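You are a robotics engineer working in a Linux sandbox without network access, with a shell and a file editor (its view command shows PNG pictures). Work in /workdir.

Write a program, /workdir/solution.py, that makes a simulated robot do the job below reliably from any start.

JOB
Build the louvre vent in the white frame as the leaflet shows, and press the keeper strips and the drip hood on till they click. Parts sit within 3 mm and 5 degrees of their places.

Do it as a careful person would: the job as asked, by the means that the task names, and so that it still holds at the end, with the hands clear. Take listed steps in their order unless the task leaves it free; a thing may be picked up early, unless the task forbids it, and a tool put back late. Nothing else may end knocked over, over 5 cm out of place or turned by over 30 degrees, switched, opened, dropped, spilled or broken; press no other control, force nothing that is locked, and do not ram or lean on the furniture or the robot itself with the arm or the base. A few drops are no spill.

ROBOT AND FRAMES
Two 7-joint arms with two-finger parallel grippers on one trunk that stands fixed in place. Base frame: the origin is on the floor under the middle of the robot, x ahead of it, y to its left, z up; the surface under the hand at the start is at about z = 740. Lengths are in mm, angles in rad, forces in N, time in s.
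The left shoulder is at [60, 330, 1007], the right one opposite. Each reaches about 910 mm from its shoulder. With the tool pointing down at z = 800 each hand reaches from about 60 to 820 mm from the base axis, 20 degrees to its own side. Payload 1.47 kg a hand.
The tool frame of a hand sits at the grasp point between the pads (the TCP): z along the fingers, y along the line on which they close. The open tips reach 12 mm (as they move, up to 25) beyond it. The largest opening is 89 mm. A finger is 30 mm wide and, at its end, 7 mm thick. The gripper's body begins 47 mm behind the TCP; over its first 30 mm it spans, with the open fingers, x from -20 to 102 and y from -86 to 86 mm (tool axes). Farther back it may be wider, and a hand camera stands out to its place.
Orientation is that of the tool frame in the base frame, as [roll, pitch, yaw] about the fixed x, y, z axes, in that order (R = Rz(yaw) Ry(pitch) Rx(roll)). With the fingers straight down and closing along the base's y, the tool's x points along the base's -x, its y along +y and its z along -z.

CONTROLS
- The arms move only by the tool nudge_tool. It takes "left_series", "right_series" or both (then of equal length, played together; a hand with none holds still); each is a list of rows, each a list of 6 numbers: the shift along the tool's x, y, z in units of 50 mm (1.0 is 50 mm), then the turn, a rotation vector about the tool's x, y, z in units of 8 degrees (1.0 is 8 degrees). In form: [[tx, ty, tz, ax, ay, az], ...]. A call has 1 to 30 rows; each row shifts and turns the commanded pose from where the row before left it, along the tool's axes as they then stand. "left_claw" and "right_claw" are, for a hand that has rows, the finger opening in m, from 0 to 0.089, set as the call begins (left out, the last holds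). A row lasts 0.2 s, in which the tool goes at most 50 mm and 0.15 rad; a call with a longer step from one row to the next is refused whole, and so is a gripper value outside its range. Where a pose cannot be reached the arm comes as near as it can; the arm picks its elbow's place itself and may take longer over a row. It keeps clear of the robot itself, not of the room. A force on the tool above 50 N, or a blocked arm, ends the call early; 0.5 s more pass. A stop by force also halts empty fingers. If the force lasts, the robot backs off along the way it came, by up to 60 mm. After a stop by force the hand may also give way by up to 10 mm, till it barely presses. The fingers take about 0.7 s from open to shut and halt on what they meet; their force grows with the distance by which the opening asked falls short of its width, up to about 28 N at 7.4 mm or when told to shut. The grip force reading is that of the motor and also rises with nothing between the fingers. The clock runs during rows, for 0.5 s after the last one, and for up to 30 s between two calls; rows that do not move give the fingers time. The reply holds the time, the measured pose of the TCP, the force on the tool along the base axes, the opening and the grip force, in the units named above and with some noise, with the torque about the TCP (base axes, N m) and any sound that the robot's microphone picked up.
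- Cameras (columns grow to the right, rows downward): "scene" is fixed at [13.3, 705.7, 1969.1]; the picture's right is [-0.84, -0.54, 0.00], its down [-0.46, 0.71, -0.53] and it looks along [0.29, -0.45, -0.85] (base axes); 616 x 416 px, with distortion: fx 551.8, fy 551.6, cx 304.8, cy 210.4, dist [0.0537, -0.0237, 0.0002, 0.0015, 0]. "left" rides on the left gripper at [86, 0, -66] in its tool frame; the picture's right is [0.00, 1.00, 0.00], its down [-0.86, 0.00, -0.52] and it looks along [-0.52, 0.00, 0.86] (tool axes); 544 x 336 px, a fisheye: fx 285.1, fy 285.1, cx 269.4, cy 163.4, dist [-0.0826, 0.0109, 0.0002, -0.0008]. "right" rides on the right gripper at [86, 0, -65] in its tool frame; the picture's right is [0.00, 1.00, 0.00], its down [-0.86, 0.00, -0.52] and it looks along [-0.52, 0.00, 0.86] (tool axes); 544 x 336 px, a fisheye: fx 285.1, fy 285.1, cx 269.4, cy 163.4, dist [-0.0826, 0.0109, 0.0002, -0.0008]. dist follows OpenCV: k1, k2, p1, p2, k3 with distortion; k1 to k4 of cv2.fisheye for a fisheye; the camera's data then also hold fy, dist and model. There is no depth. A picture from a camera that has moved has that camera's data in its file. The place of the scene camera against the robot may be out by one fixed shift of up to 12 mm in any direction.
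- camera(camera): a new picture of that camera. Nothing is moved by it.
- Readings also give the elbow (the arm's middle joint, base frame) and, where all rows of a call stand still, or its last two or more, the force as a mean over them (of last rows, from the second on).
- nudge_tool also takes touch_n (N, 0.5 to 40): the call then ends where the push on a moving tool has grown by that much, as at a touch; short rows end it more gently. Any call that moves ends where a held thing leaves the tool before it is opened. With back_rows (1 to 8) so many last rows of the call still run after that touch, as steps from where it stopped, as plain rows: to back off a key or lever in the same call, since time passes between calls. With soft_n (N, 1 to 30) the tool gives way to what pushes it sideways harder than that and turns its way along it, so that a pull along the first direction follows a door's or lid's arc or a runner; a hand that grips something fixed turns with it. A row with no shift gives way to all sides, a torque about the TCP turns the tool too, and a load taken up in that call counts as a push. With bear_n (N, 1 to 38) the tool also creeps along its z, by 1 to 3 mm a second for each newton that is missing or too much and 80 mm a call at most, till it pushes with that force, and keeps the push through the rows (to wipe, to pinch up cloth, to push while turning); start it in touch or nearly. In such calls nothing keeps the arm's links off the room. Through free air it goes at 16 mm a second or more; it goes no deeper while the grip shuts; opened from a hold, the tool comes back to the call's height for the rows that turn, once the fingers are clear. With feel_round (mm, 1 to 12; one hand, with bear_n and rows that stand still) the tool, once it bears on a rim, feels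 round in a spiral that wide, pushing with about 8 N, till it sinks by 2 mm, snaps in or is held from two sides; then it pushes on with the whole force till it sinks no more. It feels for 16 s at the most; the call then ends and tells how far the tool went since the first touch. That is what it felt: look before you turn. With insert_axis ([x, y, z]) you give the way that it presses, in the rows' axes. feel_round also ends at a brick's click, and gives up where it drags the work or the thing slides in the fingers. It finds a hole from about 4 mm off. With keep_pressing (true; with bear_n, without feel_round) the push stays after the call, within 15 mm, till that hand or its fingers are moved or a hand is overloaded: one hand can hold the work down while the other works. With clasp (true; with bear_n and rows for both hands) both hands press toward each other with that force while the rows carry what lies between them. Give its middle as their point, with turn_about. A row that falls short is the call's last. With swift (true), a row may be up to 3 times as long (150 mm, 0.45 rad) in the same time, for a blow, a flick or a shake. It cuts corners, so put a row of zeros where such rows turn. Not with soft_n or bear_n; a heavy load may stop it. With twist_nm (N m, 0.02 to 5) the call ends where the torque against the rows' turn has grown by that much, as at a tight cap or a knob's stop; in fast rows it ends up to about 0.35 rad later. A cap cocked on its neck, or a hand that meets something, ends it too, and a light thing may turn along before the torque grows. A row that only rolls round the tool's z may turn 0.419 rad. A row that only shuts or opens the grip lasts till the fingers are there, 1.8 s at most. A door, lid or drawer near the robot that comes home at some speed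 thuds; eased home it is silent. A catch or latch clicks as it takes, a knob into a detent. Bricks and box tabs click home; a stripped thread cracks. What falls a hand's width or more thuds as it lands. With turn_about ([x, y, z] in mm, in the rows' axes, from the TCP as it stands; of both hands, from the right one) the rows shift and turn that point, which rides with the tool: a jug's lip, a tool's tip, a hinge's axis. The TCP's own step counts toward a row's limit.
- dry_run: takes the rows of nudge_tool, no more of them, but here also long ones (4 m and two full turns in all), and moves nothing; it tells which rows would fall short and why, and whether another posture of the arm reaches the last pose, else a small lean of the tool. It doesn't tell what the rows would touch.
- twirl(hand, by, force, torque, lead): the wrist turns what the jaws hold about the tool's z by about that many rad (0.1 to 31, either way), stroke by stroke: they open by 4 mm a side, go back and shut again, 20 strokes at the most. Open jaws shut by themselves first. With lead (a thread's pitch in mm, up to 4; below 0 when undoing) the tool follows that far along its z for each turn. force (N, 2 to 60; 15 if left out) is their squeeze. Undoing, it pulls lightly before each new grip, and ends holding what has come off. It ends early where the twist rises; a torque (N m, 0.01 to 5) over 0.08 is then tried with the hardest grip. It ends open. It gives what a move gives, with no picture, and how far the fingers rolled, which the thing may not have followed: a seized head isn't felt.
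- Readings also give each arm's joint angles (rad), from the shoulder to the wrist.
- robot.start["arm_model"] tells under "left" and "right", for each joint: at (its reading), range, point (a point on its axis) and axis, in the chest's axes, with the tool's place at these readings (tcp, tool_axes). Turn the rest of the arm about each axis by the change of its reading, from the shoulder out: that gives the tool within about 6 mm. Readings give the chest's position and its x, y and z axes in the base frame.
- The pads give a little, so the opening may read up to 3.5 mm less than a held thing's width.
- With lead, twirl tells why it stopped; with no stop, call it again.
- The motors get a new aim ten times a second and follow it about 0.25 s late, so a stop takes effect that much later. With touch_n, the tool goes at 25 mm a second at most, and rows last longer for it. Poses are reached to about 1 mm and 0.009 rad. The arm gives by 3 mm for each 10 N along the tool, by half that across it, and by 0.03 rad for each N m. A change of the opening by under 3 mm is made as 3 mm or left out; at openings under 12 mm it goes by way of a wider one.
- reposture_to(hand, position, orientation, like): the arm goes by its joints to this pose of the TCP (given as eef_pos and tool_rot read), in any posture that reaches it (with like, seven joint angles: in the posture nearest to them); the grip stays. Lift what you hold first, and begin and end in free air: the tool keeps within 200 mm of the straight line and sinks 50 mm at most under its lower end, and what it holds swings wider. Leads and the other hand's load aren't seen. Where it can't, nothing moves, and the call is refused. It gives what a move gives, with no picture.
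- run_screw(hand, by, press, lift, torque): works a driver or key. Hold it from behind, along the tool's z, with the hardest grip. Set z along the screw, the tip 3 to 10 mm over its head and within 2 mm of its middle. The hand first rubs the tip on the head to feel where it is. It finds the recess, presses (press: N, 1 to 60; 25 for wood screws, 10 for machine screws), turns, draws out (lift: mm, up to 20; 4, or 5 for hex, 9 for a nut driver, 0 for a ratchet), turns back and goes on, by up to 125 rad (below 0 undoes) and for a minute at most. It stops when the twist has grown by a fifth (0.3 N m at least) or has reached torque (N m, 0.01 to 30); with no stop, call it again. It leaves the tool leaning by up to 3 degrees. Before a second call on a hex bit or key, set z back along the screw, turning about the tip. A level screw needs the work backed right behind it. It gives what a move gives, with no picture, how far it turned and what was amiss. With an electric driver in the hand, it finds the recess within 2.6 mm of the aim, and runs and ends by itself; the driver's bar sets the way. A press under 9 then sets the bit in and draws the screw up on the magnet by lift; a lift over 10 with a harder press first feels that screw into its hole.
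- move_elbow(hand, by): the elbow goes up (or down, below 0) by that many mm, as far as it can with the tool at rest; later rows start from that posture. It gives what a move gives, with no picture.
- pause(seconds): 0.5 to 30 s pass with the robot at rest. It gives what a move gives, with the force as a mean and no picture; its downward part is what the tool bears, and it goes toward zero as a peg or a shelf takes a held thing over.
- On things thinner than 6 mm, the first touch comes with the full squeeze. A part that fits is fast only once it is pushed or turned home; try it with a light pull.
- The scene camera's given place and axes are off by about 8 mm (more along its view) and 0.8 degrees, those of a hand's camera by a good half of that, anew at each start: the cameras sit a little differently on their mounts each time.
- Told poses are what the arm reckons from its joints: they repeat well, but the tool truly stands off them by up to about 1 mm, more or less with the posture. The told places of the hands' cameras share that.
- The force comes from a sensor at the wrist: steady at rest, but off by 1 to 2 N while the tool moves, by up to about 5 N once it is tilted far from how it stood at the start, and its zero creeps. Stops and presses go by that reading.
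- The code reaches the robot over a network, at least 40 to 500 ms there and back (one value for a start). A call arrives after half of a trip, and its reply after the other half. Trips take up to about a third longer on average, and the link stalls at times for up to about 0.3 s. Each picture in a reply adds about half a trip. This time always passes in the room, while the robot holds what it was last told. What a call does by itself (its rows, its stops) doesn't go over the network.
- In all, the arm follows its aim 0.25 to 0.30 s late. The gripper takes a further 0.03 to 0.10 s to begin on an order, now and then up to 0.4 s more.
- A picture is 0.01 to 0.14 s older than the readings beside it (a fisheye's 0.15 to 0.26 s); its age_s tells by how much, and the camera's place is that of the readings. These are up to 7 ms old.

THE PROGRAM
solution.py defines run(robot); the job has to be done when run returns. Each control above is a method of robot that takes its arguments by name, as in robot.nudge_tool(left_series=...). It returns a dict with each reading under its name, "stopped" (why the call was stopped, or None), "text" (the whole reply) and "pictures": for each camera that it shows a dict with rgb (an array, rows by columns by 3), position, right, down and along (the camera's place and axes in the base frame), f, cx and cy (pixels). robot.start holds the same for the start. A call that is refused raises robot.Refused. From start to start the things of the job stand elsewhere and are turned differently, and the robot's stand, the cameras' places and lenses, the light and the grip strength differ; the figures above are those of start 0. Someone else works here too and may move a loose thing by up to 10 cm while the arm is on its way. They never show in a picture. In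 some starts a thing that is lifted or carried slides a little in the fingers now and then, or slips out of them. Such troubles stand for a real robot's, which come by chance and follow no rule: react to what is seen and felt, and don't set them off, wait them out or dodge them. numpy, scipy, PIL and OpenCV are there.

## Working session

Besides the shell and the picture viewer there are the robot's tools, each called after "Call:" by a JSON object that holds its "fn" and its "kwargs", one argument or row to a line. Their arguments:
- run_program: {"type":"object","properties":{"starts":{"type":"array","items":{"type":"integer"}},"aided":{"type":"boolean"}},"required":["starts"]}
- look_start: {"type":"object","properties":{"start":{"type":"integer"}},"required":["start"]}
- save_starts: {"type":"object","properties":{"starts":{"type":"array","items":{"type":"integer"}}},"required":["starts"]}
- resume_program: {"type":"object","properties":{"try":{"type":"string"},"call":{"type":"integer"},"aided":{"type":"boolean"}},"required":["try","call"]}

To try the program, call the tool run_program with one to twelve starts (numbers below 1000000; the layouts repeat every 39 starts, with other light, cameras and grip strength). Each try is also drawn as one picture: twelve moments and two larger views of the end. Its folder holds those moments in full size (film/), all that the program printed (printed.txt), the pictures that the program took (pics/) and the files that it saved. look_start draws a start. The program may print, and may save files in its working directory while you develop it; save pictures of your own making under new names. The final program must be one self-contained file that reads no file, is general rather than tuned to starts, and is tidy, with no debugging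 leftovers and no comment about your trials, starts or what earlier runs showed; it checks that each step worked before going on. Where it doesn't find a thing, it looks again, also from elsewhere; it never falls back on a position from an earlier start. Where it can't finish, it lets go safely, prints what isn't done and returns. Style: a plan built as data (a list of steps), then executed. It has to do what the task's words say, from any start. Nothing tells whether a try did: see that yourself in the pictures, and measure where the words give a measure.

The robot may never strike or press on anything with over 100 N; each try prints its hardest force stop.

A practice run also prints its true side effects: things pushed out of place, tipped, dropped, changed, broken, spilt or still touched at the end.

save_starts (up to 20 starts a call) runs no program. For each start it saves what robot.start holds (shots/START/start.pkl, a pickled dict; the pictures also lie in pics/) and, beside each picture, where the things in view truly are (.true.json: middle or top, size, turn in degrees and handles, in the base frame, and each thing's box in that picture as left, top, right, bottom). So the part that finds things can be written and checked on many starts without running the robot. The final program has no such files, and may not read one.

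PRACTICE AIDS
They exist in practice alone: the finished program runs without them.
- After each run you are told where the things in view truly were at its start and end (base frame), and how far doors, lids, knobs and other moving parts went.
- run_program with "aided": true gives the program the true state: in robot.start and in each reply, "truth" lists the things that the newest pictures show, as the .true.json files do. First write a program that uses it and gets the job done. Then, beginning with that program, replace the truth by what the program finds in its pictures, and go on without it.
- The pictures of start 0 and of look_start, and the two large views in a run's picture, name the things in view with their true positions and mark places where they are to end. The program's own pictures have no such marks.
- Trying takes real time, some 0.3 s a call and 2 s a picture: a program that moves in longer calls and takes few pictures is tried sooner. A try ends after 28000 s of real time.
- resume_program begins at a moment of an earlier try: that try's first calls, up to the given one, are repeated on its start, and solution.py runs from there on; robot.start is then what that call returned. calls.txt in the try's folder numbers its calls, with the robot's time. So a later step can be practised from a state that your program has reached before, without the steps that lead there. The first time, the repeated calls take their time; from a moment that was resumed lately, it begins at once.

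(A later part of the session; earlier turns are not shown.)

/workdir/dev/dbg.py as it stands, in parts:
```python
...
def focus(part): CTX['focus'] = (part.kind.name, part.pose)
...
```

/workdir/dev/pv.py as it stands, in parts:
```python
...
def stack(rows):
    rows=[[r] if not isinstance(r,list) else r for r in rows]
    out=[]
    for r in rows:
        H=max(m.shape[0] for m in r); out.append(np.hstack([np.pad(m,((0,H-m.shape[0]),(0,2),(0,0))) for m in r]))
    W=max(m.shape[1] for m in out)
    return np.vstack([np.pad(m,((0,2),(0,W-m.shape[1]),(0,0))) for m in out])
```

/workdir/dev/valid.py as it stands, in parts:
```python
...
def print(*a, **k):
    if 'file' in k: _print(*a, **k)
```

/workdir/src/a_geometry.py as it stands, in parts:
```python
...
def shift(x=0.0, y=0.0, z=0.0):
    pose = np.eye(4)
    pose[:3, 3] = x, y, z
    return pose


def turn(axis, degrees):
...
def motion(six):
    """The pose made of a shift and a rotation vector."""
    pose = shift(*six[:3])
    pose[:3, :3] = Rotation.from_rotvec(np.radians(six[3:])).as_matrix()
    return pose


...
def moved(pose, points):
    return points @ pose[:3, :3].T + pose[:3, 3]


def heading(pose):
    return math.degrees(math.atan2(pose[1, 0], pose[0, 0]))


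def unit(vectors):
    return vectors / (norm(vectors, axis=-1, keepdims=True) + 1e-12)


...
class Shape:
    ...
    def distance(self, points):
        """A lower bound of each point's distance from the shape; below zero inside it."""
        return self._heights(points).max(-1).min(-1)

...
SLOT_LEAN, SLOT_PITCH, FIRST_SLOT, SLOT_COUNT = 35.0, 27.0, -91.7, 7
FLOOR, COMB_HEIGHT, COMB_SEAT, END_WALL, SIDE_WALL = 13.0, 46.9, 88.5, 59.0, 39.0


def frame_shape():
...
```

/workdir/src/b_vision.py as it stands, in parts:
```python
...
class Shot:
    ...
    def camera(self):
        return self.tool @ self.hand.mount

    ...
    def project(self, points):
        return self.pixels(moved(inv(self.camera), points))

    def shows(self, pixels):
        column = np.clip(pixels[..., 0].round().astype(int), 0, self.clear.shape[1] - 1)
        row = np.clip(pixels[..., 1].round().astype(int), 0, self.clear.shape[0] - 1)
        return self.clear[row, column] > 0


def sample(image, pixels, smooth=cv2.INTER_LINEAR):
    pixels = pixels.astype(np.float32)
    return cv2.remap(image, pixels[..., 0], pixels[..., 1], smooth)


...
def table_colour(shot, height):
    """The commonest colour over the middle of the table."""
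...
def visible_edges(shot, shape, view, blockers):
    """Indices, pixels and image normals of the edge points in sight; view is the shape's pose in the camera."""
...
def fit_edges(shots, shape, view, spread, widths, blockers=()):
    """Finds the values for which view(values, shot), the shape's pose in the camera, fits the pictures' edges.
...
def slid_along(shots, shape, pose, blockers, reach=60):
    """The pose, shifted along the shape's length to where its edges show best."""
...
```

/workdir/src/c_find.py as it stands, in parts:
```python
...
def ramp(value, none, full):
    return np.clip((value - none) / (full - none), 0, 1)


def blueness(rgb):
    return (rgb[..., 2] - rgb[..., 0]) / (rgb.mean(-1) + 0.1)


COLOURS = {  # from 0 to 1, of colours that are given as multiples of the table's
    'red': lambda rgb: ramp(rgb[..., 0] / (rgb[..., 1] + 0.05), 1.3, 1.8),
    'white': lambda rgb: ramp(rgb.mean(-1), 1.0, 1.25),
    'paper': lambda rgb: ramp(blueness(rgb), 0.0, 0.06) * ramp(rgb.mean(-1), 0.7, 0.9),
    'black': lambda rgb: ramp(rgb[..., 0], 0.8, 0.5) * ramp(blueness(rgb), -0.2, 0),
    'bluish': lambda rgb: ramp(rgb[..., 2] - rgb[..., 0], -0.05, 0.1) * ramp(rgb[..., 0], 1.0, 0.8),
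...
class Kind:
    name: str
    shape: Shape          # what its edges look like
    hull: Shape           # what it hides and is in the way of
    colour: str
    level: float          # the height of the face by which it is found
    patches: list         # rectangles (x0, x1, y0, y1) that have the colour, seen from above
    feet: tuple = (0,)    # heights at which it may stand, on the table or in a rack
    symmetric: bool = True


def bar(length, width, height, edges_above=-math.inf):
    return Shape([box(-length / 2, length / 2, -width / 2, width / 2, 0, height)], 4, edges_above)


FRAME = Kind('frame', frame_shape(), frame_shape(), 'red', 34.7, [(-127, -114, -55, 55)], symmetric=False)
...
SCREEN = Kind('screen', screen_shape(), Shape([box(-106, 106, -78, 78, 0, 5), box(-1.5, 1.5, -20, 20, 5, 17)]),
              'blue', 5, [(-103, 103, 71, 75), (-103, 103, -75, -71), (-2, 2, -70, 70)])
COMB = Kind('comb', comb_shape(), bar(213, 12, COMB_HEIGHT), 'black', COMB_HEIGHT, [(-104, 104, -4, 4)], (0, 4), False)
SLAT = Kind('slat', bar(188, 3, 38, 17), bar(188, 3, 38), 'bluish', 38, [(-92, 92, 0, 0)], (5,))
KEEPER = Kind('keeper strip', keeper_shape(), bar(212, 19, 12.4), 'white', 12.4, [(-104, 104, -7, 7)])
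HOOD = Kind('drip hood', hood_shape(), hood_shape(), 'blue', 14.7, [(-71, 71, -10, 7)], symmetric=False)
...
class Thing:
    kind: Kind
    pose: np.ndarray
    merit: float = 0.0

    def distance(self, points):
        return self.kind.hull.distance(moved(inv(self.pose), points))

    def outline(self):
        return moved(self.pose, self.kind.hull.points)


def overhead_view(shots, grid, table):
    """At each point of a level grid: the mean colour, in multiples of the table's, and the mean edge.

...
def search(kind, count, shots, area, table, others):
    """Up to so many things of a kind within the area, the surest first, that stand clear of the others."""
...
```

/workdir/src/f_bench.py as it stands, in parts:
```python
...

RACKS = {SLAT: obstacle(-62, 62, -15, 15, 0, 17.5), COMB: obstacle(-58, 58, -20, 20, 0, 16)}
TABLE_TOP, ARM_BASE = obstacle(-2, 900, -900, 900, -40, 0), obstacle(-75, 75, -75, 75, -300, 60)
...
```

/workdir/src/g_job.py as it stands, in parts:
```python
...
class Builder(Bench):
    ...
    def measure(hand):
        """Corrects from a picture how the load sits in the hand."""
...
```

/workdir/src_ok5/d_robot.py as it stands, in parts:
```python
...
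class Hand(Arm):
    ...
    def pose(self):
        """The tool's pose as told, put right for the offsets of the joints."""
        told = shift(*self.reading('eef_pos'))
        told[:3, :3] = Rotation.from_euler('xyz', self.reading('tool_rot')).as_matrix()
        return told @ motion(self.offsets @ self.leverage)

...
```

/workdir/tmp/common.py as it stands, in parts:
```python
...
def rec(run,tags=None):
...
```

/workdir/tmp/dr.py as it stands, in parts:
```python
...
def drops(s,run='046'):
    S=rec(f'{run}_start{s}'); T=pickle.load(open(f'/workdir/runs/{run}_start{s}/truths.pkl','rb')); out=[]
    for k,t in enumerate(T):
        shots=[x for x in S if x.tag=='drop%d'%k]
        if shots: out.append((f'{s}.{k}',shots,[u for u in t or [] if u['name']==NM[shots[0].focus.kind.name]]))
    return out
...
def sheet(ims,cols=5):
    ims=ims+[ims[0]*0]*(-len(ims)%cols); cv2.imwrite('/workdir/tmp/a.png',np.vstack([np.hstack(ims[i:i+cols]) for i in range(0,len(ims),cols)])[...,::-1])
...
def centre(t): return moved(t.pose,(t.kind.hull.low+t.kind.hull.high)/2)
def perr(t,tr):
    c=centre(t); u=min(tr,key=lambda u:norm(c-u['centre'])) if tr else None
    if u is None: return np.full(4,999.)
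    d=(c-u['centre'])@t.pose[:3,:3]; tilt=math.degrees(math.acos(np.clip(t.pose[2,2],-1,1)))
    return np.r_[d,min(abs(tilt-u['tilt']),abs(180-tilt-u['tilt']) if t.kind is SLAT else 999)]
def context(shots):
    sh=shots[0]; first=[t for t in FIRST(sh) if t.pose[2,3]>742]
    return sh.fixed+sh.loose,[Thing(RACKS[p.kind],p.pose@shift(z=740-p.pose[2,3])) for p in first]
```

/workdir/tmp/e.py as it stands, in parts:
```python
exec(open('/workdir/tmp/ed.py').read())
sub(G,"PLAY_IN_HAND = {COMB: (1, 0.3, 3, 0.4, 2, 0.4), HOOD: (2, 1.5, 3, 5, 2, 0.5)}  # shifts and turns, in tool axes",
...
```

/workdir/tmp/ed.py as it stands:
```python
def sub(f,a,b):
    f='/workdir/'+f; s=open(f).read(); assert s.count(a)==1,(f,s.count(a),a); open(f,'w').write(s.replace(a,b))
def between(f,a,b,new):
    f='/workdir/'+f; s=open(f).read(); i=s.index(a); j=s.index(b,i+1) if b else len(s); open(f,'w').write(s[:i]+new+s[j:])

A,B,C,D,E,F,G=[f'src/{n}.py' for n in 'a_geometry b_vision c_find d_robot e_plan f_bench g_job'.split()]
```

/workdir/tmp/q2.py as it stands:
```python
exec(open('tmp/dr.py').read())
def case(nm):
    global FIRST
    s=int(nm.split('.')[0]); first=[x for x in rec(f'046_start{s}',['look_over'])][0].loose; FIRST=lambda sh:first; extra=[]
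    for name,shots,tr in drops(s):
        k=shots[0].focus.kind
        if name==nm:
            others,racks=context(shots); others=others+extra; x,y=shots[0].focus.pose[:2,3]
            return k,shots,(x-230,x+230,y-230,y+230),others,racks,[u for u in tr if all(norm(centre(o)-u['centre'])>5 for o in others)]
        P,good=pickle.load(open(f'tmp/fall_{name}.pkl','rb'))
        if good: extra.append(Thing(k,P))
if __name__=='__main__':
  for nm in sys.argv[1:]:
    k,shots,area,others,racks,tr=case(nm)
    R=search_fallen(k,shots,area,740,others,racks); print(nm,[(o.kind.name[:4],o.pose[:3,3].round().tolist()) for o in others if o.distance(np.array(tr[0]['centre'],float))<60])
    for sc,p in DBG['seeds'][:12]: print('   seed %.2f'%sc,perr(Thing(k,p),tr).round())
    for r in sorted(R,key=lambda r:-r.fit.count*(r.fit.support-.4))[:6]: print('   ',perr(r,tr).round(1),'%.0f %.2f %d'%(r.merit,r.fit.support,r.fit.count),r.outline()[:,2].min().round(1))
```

View /workdir/tmp/a.png

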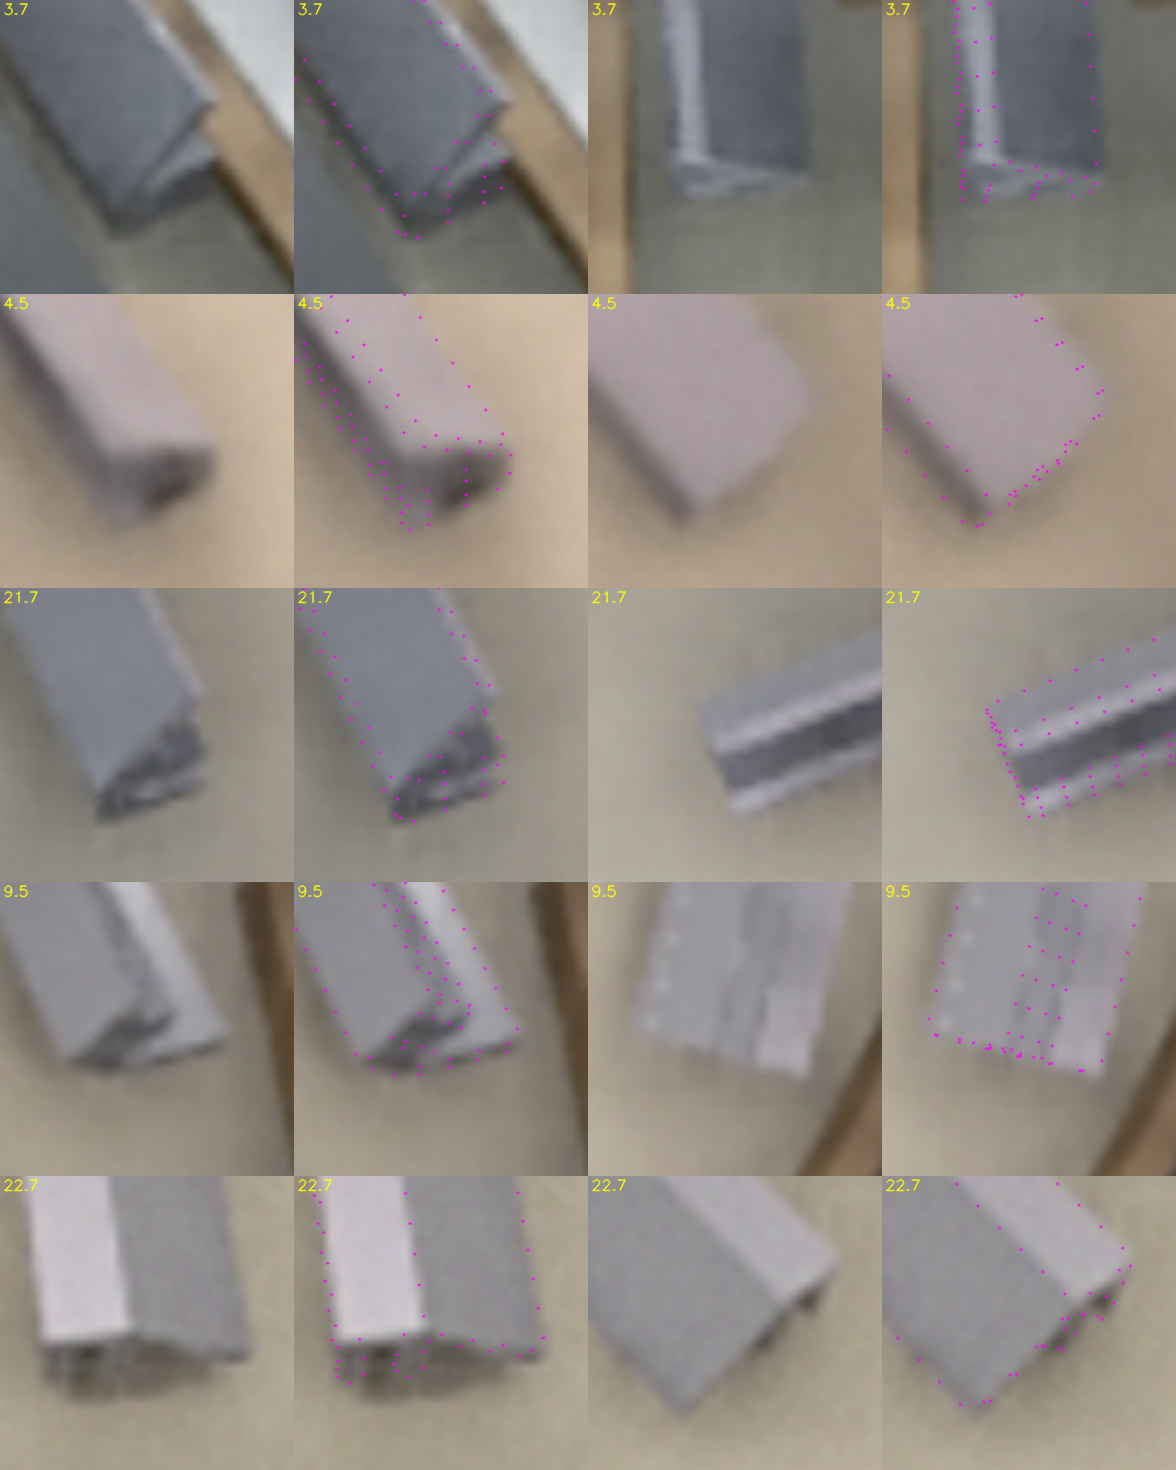

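```bash
cd /workdir; export OMP_NUM_THREADS=1 OPENBLAS_NUM_THREADS=1; cat > src/c_find2.py <<'E'


# ---------------------------------------------------------------- parts that have fallen and may lie any way

SECTIONS = {  # where the long edges of a part are, as (y, z) in its axes
    SCREEN: [(-78, 5), (78, 5), (-68, 5), (68, 5)],
    COMB: [(-6, 0), (6, 0), (-6, COMB_HEIGHT), (6, COMB_HEIGHT)],
    SLAT: [(1.5, 0), (1.5, 38)],
    KEEPER: [(-9.5, 0), (9.5, 0), (-9.5, 12.4), (9.5, 12.4)],
    HOOD: [(-12.5, 0), (-12.5, 14.7), (-2.5, 14.7), (12.3, 2.6)],
}
TOPPLED = {  # how it comes to rest if not upright: its roll, and its height over the table
    SCREEN: [],
    COMB: [(90, 0), (-90, 0)],
    SLAT: [(90, 0), (90, SLAT_RACK_HEIGHT)],
    KEEPER: [(90, 0), (180, 0)],
    HOOD: [(90, 0), (180, 0), (-140, 0)],
}
FREELY, RESTING = (10, 10, 10, 15, 5, 5), (10, 10, 0.01, 0.01, 0.01, 5)


def fit_in_space(shots, part, blockers, widths, spread):
    """Refines a part's pose by shifts and turns along and across its length and upward; gives the fit."""
    pivot, start = shift(*part.middle()) @ turn('z', heading(part.pose)), part.pose

    def posed(values):
        return pivot @ motion(values) @ inv(pivot) @ start

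    fit = fit_edges(shots, part.kind.bare, lambda values, shot: inv(shot.camera) @ posed(values),
                    spread, widths, blockers)
    part.pose = posed(fit.values)
    return fit


def straight_edges(shot, focal=285):
    """The rays, in the base axes, to both ends of each long straight edge in a picture."""
    rays = np.stack(np.meshgrid(np.arange(-400, 400), np.arange(-240, 240), [focal]), -1)[:, :, 0]
    grey = sample(shot.rgb.mean(-1), shot.pixels(rays)).astype(np.uint8)
    ends = np.insert(cv2.createLineSegmentDetector().detect(grey)[0].reshape(-1, 2, 2), 2, 0, axis=2) + rays[0, 0]
    in_sight = shot.shows(shot.pixels(np.linspace(ends[:, 0], ends[:, 1], 12))).mean(0) > 0.3
    return ends[in_sight & (norm(ends[:, 0] - ends[:, 1], axis=1) > 40)] @ shot.camera[:3, :3].T


class Hunt:
    """Finds a part by long edges that belong to no known thing and that several pictures agree on."""

    def __init__(self, kind, shots, table, others, racks):
        self.kind, self.table, self.others, self.blockers = kind, table, others, [*others, *racks]
        self.shots = [self.masked(shot) for shot in shots]

    def masked(self, shot):
        """A copy of the picture with the known edges covered, and with a map of where it has a part's tint."""
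        colours, shot = shot.rgb / table_colour(shot, self.table), copy.copy(shot)
        shot.tint = np.maximum(ramp(blueness(colours), 0.02, 0.1), COLOURS[self.kind.colour](colours))
        shot.clear = shot.clear.copy()
        for thing in self.others:
            shape = thing.kind.shape
            index = visible_edges(shot, shape, inv(shot.camera) @ thing.pose, ())[0]
            dashes = shape.points[index, None] + shape.tangents[index, None] * [[-0.6], [0.6]] * shape.spacing
            dashes = shot.project(moved(thing.pose, dashes)).round().astype(np.int32)
            cv2.polylines(shot.clear, list(dashes), False, 0, 2)
        return shot

    def mean_over(self, points, measure):
        """For each row of points: the mean of measure(shot, pixels) over the pictures that show them."""
        total, seen = 0, points.shape[1] / 2
        for shot in self.shots:
            pixels = shot.project(points)
            shown = shot.shows(pixels)
            total, seen = total + (measure(shot, pixels) * shown).sum(1), seen + shown.sum(1)
        return total / seen

    def edge_evidence(self, lines):
        """From 0 to 1: how clearly a part's edge shows along each of the lines, which are given by their ends."""
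        def contrast(shot, pixels):
            normals = unit(np.gradient(pixels, axis=1))[..., ::-1] * [-1, 1]
            before, after = sample(shot.rgb, pixels - normals), sample(shot.rgb, pixels + normals)
            tint = np.maximum(sample(shot.tint, pixels - 2 * normals), sample(shot.tint, pixels + 2 * normals))
            return tint * np.minimum(10 * norm(after - before, axis=2) / (norm(after + before, axis=2) + 60), 1)

        return self.mean_over(np.linspace(lines[:, 0], lines[:, 1], 10, axis=1), contrast)

    def bulk_evidence(self, poses):
        """From 0 to 1: how far the bulk of the part, at each of the poses, shows its tint."""
        section = np.array(SECTIONS[self.kind])
        core = np.array([(x, *corner) for x in np.linspace(-0.8, 0.8, 5) * self.kind.hull.high[0]
                         for corner in 0.65 * section + 0.35 * section.mean(0)])
        points = np.array([moved(pose, core) for pose in poses])
        return self.mean_over(points, lambda shot, pixels: sample(shot.tint, pixels))

    def lines(self, area):
        """Yields the ends of edges that lie over the area, the clearest first."""
        lines, rays = [np.zeros((0, 2, 3))], {shot: straight_edges(shot) for shot in self.shots}
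        for a, b in itertools.permutations(self.shots, 2):
            planes, eye = unit(np.cross(rays[b][:, 0], rays[b][:, 1])), a.camera[:3, 3]
            ends = eye + rays[a][:, :, None] * (planes @ (b.camera[:3, 3] - eye) / (rays[a] @ planes.T))[..., None]
            lines.append(ends.swapaxes(1, 2).reshape(-1, 2, 3))
        lines, limits = np.vstack(lines), np.r_[area, self.table - 3, self.table + 100]
        lines = lines[((lines > limits[::2]) & (lines < limits[1::2])).all((1, 2))]
        rise, length = abs(lines[:, 1, 2] - lines[:, 0, 2]), norm(lines[:, 1] - lines[:, 0], axis=1)
        lines = lines[(rise < 0.55 * length) & (length > 50) & (length < 2 * self.kind.hull.high[0] + 8)][:30000]
        if len(lines):
            lines = lines[np.argsort(-self.edge_evidence(lines) * norm(lines[:, 1] - lines[:, 0], axis=1) ** 0.3)]
        while len(lines):
            yield lines[0]
            lines = lines[norm(np.cross(lines - lines[0, 0], unit(lines[0, 1] - lines[0, 0])), axis=2).max(1) > 4]

    def poses_along(self, line):
        """Yields scores and poses at which one long edge of the part lies on the line and the others show best."""
        (x, y, z), half = unit(line[1] - line[0]), norm(line[1] - line[0]) / 2
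        axes = shift(*line.mean(0)) @ turn('z', math.degrees(math.atan2(y, x))) @ turn('y', -math.degrees(math.asin(z)))
        rolls = np.linspace(-30, 30, 121) if self.kind is SCREEN else np.arange(0, 360, 3.0)
        edges = np.array([[(-half, *corner), (half, *corner)] for corner in SECTIONS[self.kind]])
        for corner, flip in itertools.product(SECTIONS[self.kind], (0,) if self.kind.symmetric else (0, 180)):
            poses = [axes @ turn('x', roll) @ turn('z', flip) @ inv(shift(0, *corner)) for roll in rolls]
            lines = np.array([moved(pose, edges) for pose in poses])
            scores = self.edge_evidence(lines.reshape(-1, 2, 3)).reshape(len(rolls), -1).mean(1)
            scores *= self.bulk_evidence(poses) * (lines[..., 2].min((1, 2)) > self.table - 4)
            yield scores.max(), poses[scores.argmax()]

    def resting_poses(self, part):
        """Yields the poses in which the part could rest about where it is."""
        lies = [(0, foot) for foot in self.kind.feet] + TOPPLED[self.kind]
        for (roll, foot), flip in itertools.product(lies, (0, 180)):
            turned = Thing(self.kind, turn('z', heading(part.pose) + flip) @ turn('x', roll))
            lift = self.table + foot - turned.outline()[:, 2].min()
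            yield shift(*(part.middle() - turned.middle())[:2], lift) @ turned.pose

    def refined(self, pose, spread):
        """The part fitted from this pose on; its merit is about the number of edge points that speak for it."""
        part = Thing(self.kind, pose, astray=True)
        fit_in_space(self.shots, part, self.blockers, (3, 1.5), spread)
        part.pose = slid_along(self.shots, self.kind.bare, part.pose, self.blockers, 80)
        fit = fit_in_space(self.shots, part, self.blockers, (2, 1, 0.7), spread)
        part.merit = fit.count * (fit.support - 0.4) * self.bulk_evidence([part.pose])[0]
        part.fit = fit
        sunk = [(other.distance(part.outline()) < -1.5).mean() for other in self.others]
        if fit.support < 0.55 or part.outline()[:, 2].min() < self.table - 4 or max(sunk) > 0.03:
            part.merit = 0
        if spread is RESTING:
            part.merit, part.astray = 1.2 * part.merit, pose[2, 2] < 0.99
        return part

    def best(self, area, guesses):
        """The likeliest part within the area, or None; guesses are further poses that are worth a try."""
        seeds = [seed for line in itertools.islice(self.lines(area), 20) for seed in self.poses_along(line)]
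        poses = [pose for _, pose in sorted(seeds, key=lambda seed: -seed[0])[:24]]
        found = sorted([self.refined(pose, FREELY) for pose in poses + guesses], key=lambda part: -part.merit)
        poses = [pose for part in found[:2] for pose in self.resting_poses(part)]
        found += [self.refined(pose, RESTING) for pose in poses + guesses]
        self.found = found
        return max([part for part in found if part.merit > 80], key=lambda part: part.merit, default=None)
E
python3 - <<'E'
exec(open('/workdir/tmp/ed.py').read())
sub(C,"""    symmetric: bool = True
""","""    symmetric: bool = True

    @property
    def bare(self):
        \"\"\"What its edges look like out of its rack.\"\"\"
        return self.hull if self is SLAT else self.shape
""")
sub(C,"""    merit: float = 0.0
""","""    merit: float = 0.0
    astray: bool = False  # it has fallen, and may lie any way
""")
sub(C,"""        return moved(self.pose, self.kind.hull.points)
""","""        return moved(self.pose, self.kind.hull.points)

    def middle(self):
        return moved(self.pose, (self.kind.hull.low + self.kind.hull.high) / 2)
""")
sub(A,"FLOOR, COMB_HEIGHT, COMB_SEAT, END_WALL, SIDE_WALL = 13.0, 46.9, 88.5, 59.0, 39.0\n","FLOOR, COMB_HEIGHT, COMB_SEAT, END_WALL, SIDE_WALL = 13.0, 46.9, 88.5, 59.0, 39.0\nSLAT_RACK_HEIGHT = 17.5\n")
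sub(F,"15, 0, 17.5)","15, 0, SLAT_RACK_HEIGHT)")
E
cat > tmp/q.py <<'E'
exec(open('tmp/dr.py').read())
ims=[]
for s in map(int,sys.argv[1:]):
    first=[x for x in rec(f'046_start{s}',['look_over'])][0].loose; FIRST=lambda sh:first; extra=[]
    for name,shots,tr in drops(s):
        k=shots[0].focus.kind; others,racks=context(shots); t=time.time(); others=others+[e for e in extra if not (k is HOOD and e.kind is SCREEN)]
        tr=[u for u in tr if all(norm(centre(o)-u['centre'])>5 for o in others)]
        x,y=shots[0].focus.pose[:2,3]; area=(x-230,x+230,y-230,y+230)
        h=Hunt(k,shots,740,others,racks); b=h.best(area,[t.pose for t in search(k,1,shots,area,740,others)[:2]])
        if b is None: print('NONE',name,k.name,max(f.merit for f in h.found)); continue
        R=sorted(h.found,key=lambda r:-r.merit); e=perr(b,tr); good=norm(e[:3])<4 and e[3]<12
        alt=[r for r in R if norm(centre(r)-centre(b))>6 or (k is not SLAT and r.pose[:3,2]@b.pose[:3,2]<0.8)]; 
        print('OK ' if good else 'BAD',name,k.name[:6],'%.1fs'%(time.time()-t),'tilt',[u['tilt'] for u in tr],b.astray,'err',e.round(1),'merit %.0f sup %.2f n %d'%(b.merit,b.fit.support,b.fit.count),'alt %.0f %.2f'%(alt[0].merit,alt[0].fit.support) if alt else '',flush=True)
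        if good: extra.append(b)
        pickle.dump((b.pose,good),open(f'tmp/fall_{name}.pkl','wb'))
E
(python3 tmp/q.py 3 4 9 > tmp/o1 2>&1 & python3 tmp/q.py 21 22 26 > tmp/o2 2>&1; wait); cat tmp/o1 tmp/o2
```

```text
OK  3.0 slat 5.1s tilt [87] True err [-0.1 -1.7 -0.4  1.1] merit 229 sup 0.79 n 655 alt 11 0.73
OK  3.1 keeper 6.4s tilt [180] True err [-0.3 -0.2 -0.2  0. ] merit 902 sup 0.91 n 1654 alt 519 0.76
OK  3.2 comb 11.5s tilt [0] False err [0.2 0.4 0.5 0. ] merit 593 sup 0.78 n 1449 alt 349 0.73
OK  3.3 screen 10.9s tilt [0] False err [0.4 0.3 0.5 0. ] merit 854 sup 0.89 n 2422 alt 441 0.70
OK  3.4 keeper 5.9s tilt [13] True err [ 0.1  0.  -0.4  0.8] merit 315 sup 0.90 n 735 alt 213 0.56
OK  3.5 slat 5.2s tilt [90] True err [-0.2 -0.   0.3  0. ] merit 345 sup 0.84 n 723 alt 179 0.66
OK  3.6 comb 11.8s tilt [0] False err [0.2 0.2 0.5 0. ] merit 413 sup 0.75 n 1133 alt 202 0.67
OK  3.7 drip h 8.3s tilt [90] True err [ 0.1 -0.3  0.2  4. ] merit 298 sup 0.83 n 792 alt 132 0.61
OK  3.8 slat 5.9s tilt [94] True err [-0.3 -3.   0.4  4. ] merit 223 sup 0.72 n 692 alt 68 0.66
OK  4.0 slat 6.2s tilt [24] True err [-0.2 -0.3  0.3  2.9] merit 258 sup 0.86 n 659 alt 145 0.69
OK  4.1 comb 16.8s tilt [90] True err [-0.5  0.  -0.4  0. ] merit 827 sup 0.86 n 1643 alt 393 0.62
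OK  4.2 screen 11.0s tilt [0] False err [-0.3 -0.2  0.5  0. ] merit 685 sup 0.87 n 2421 alt 307 0.66
OK  4.3 keeper 8.5s tilt [0] False err [-0.2  0.   0.2  0. ] merit 463 sup 0.89 n 874 alt 319 0.58
NONE 4.4 comb 0
NONE 4.5 drip hood 68.35548019239847
OK  9.0 slat 4.4s tilt [3] True err [ 0.2  0.1 -2.2  0.5] merit 142 sup 0.67 n 659 alt 4 0.66
OK  9.1 comb 10.2s tilt [90] True err [ 0.3 -0.   0.6  0. ] merit 684 sup 0.85 n 1406 alt 268 0.55
OK  9.2 screen 8.5s tilt [14] True err [-0.4  0.3 -0.3  0.1] merit 579 sup 0.84 n 2282 alt 372 0.67
OK  9.3 keeper 6.6s tilt [180] True err [ 0.4 -0.2 -0.2  0. ] merit 741 sup 0.82 n 1678 alt 481 0.73
OK  9.4 slat 5.9s tilt [90, 88] True err [ 0.2  0.4  0.8 10.2] merit 141 sup 0.66 n 615 alt 103 0.81
OK  9.5 drip h 9.0s tilt [139] True err [-0.1  0.3 -0.7  1. ] merit 444 sup 0.75 n 1172 alt 239 0.74
OK  9.6 slat 4.8s tilt [98, 90] True err [0.4 2.  0.1 4. ] merit 167 sup 0.73 n 562 alt 96 0.76
OK  21.0 slat 6.0s tilt [90] True err [ 0.2 -0.8  2.2  5.4] merit 192 sup 0.79 n 566 alt 148 0.69
OK  21.1 keeper 6.8s tilt [161] True err [-0.1 -0.9 -0.5  1.2] merit 674 sup 0.87 n 1632 alt 421 0.97
OK  21.2 comb 10.9s tilt [86] True err [ 0.1 -0.3 -0.4  0.6] merit 540 sup 0.82 n 1436 alt 181 0.56
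OK  21.3 screen 10.7s tilt [0] False err [0.4 0.3 0.5 0. ] merit 613 sup 0.89 n 2425 alt 461 0.72
OK  21.4 keeper 6.0s tilt [101, 90] True err [0.1 0.2 1.8 5.6] merit 357 sup 0.88 n 896 alt 345 0.73
OK  21.5 slat 4.6s tilt [91] True err [0.9 0.1 0.2 4.8] merit 208 sup 0.81 n 580 alt 164 0.91
OK  21.6 comb 12.0s tilt [96] True err [ 0.6 -1.   0.1  1. ] merit 592 sup 0.90 n 1321 alt 282 0.63
OK  21.7 drip h 9.3s tilt [90] True err [ 0.3  0.4 -0.2  0. ] merit 476 sup 0.81 n 1054 alt 177 0.63
OK  21.8 slat 6.3s tilt [90] True err [ 0.3 -0.   0.6  0. ] merit 256 sup 0.79 n 607 alt 119 0.75
OK  22.0 slat 5.6s tilt [90] True err [-0.5  1.3  0.   1.5] merit 160 sup 0.73 n 542 alt 17 0.82
OK  22.1 keeper 6.8s tilt [0] False err [-0.  -0.6  0.2  0. ] merit 436 sup 0.88 n 883 alt 347 0.60
OK  22.2 comb 16.8s tilt [90] True err [ 0.2  0.2 -0.5  1.3] merit 536 sup 0.84 n 1375 alt 267 0.61
OK  22.3 screen 11.2s tilt [12] True err [-0.4  0.1  0.2  0.1] merit 686 sup 0.84 n 2267 alt 481 0.70
NONE 22.4 keeper strip 25.226452632663754
OK  22.5 slat 6.5s tilt [4] True err [-0.1 -0.5 -0.3  0.7] merit 183 sup 0.87 n 560 alt 81 0.70
OK  22.6 comb 13.7s tilt [57] True err [-0.  -0.7  0.6  1. ] merit 499 sup 0.79 n 1408 alt 0 0.29
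OK  22.7 drip h 7.3s tilt [0] False err [-0.5 -0.1  0.3  0. ] merit 478 sup 0.97 n 774 alt 146 0.64
OK  22.8 slat 5.0s tilt [116] True err [0.4 0.9 0.  5.2] merit 239 sup 0.80 n 661 alt 119 0.80
OK  26.0 slat 4.9s tilt [89] True err [0.2 0.7 0.1 0.3] merit 152 sup 0.70 n 571 alt 72 0.81
OK  26.1 keeper 4.8s tilt [170] True err [-0.1 -0.1 -0.9  0.1] merit 444 sup 0.86 n 1417 alt 262 0.93
OK  26.2 comb 12.4s tilt [90] True err [0.1 0.  0.3 0. ] merit 746 sup 0.82 n 1629 alt 339 0.59
OK  26.3 screen 13.5s tilt [0] False err [-0.  -0.1  0.5  0. ] merit 869 sup 0.84 n 2429 alt 422 0.65
OK  26.4 keeper 8.8s tilt [180] True err [ 0.1 -0.8 -0.2  0. ] merit 698 sup 0.80 n 1641 alt 381 0.67
BAD 26.5 slat 5.4s tilt [128] True err [-37.2   2.4 -74.1  33.9] merit 178 sup 0.76 n 565 alt 160 0.75
OK  26.6 comb 13.1s tilt [90] True err [0.3 0.3 0.7 0. ] merit 482 sup 0.76 n 1485 alt 289 0.65
OK  26.7 drip h 8.8s tilt [0] False err [0.4 0.4 0.3 0. ] merit 351 sup 0.83 n 744 alt 121 0.58
```

```bash
cd /workdir; export OMP_NUM_THREADS=1 OPENBLAS_NUM_THREADS=1; cat > tmp/x.py <<'E'
__name__='x'; exec(open('tmp/q2.py').read())
k,shots,area,others,racks,tr=case(sys.argv[1])
h=Hunt(k,shots,740,others,racks); L=list(itertools.islice(h.lines(area),20)); ims=[]
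for sh in h.shots[:4]:
    im=sh.rgb.astype(np.uint8).copy(); im[sh.clear==0]//=2
    for r in straight_edges(sh):
        p=sh.project(sh.camera[:3,3]+np.linspace(r[0],r[1],8)); cv2.polylines(im,[p.astype(np.int32)],False,(0,255,0))
    for i,l in enumerate(L): cv2.polylines(im,[sh.project(np.linspace(l[0],l[1],8)).astype(np.int32)],False,(255,0,255))
    ims+=[im,np.dstack([(sh.tint*255).astype(np.uint8)]*3)]
sheet(ims,2)
E
python3 tmp/x.py 4.4
```

```text
(no output)
```

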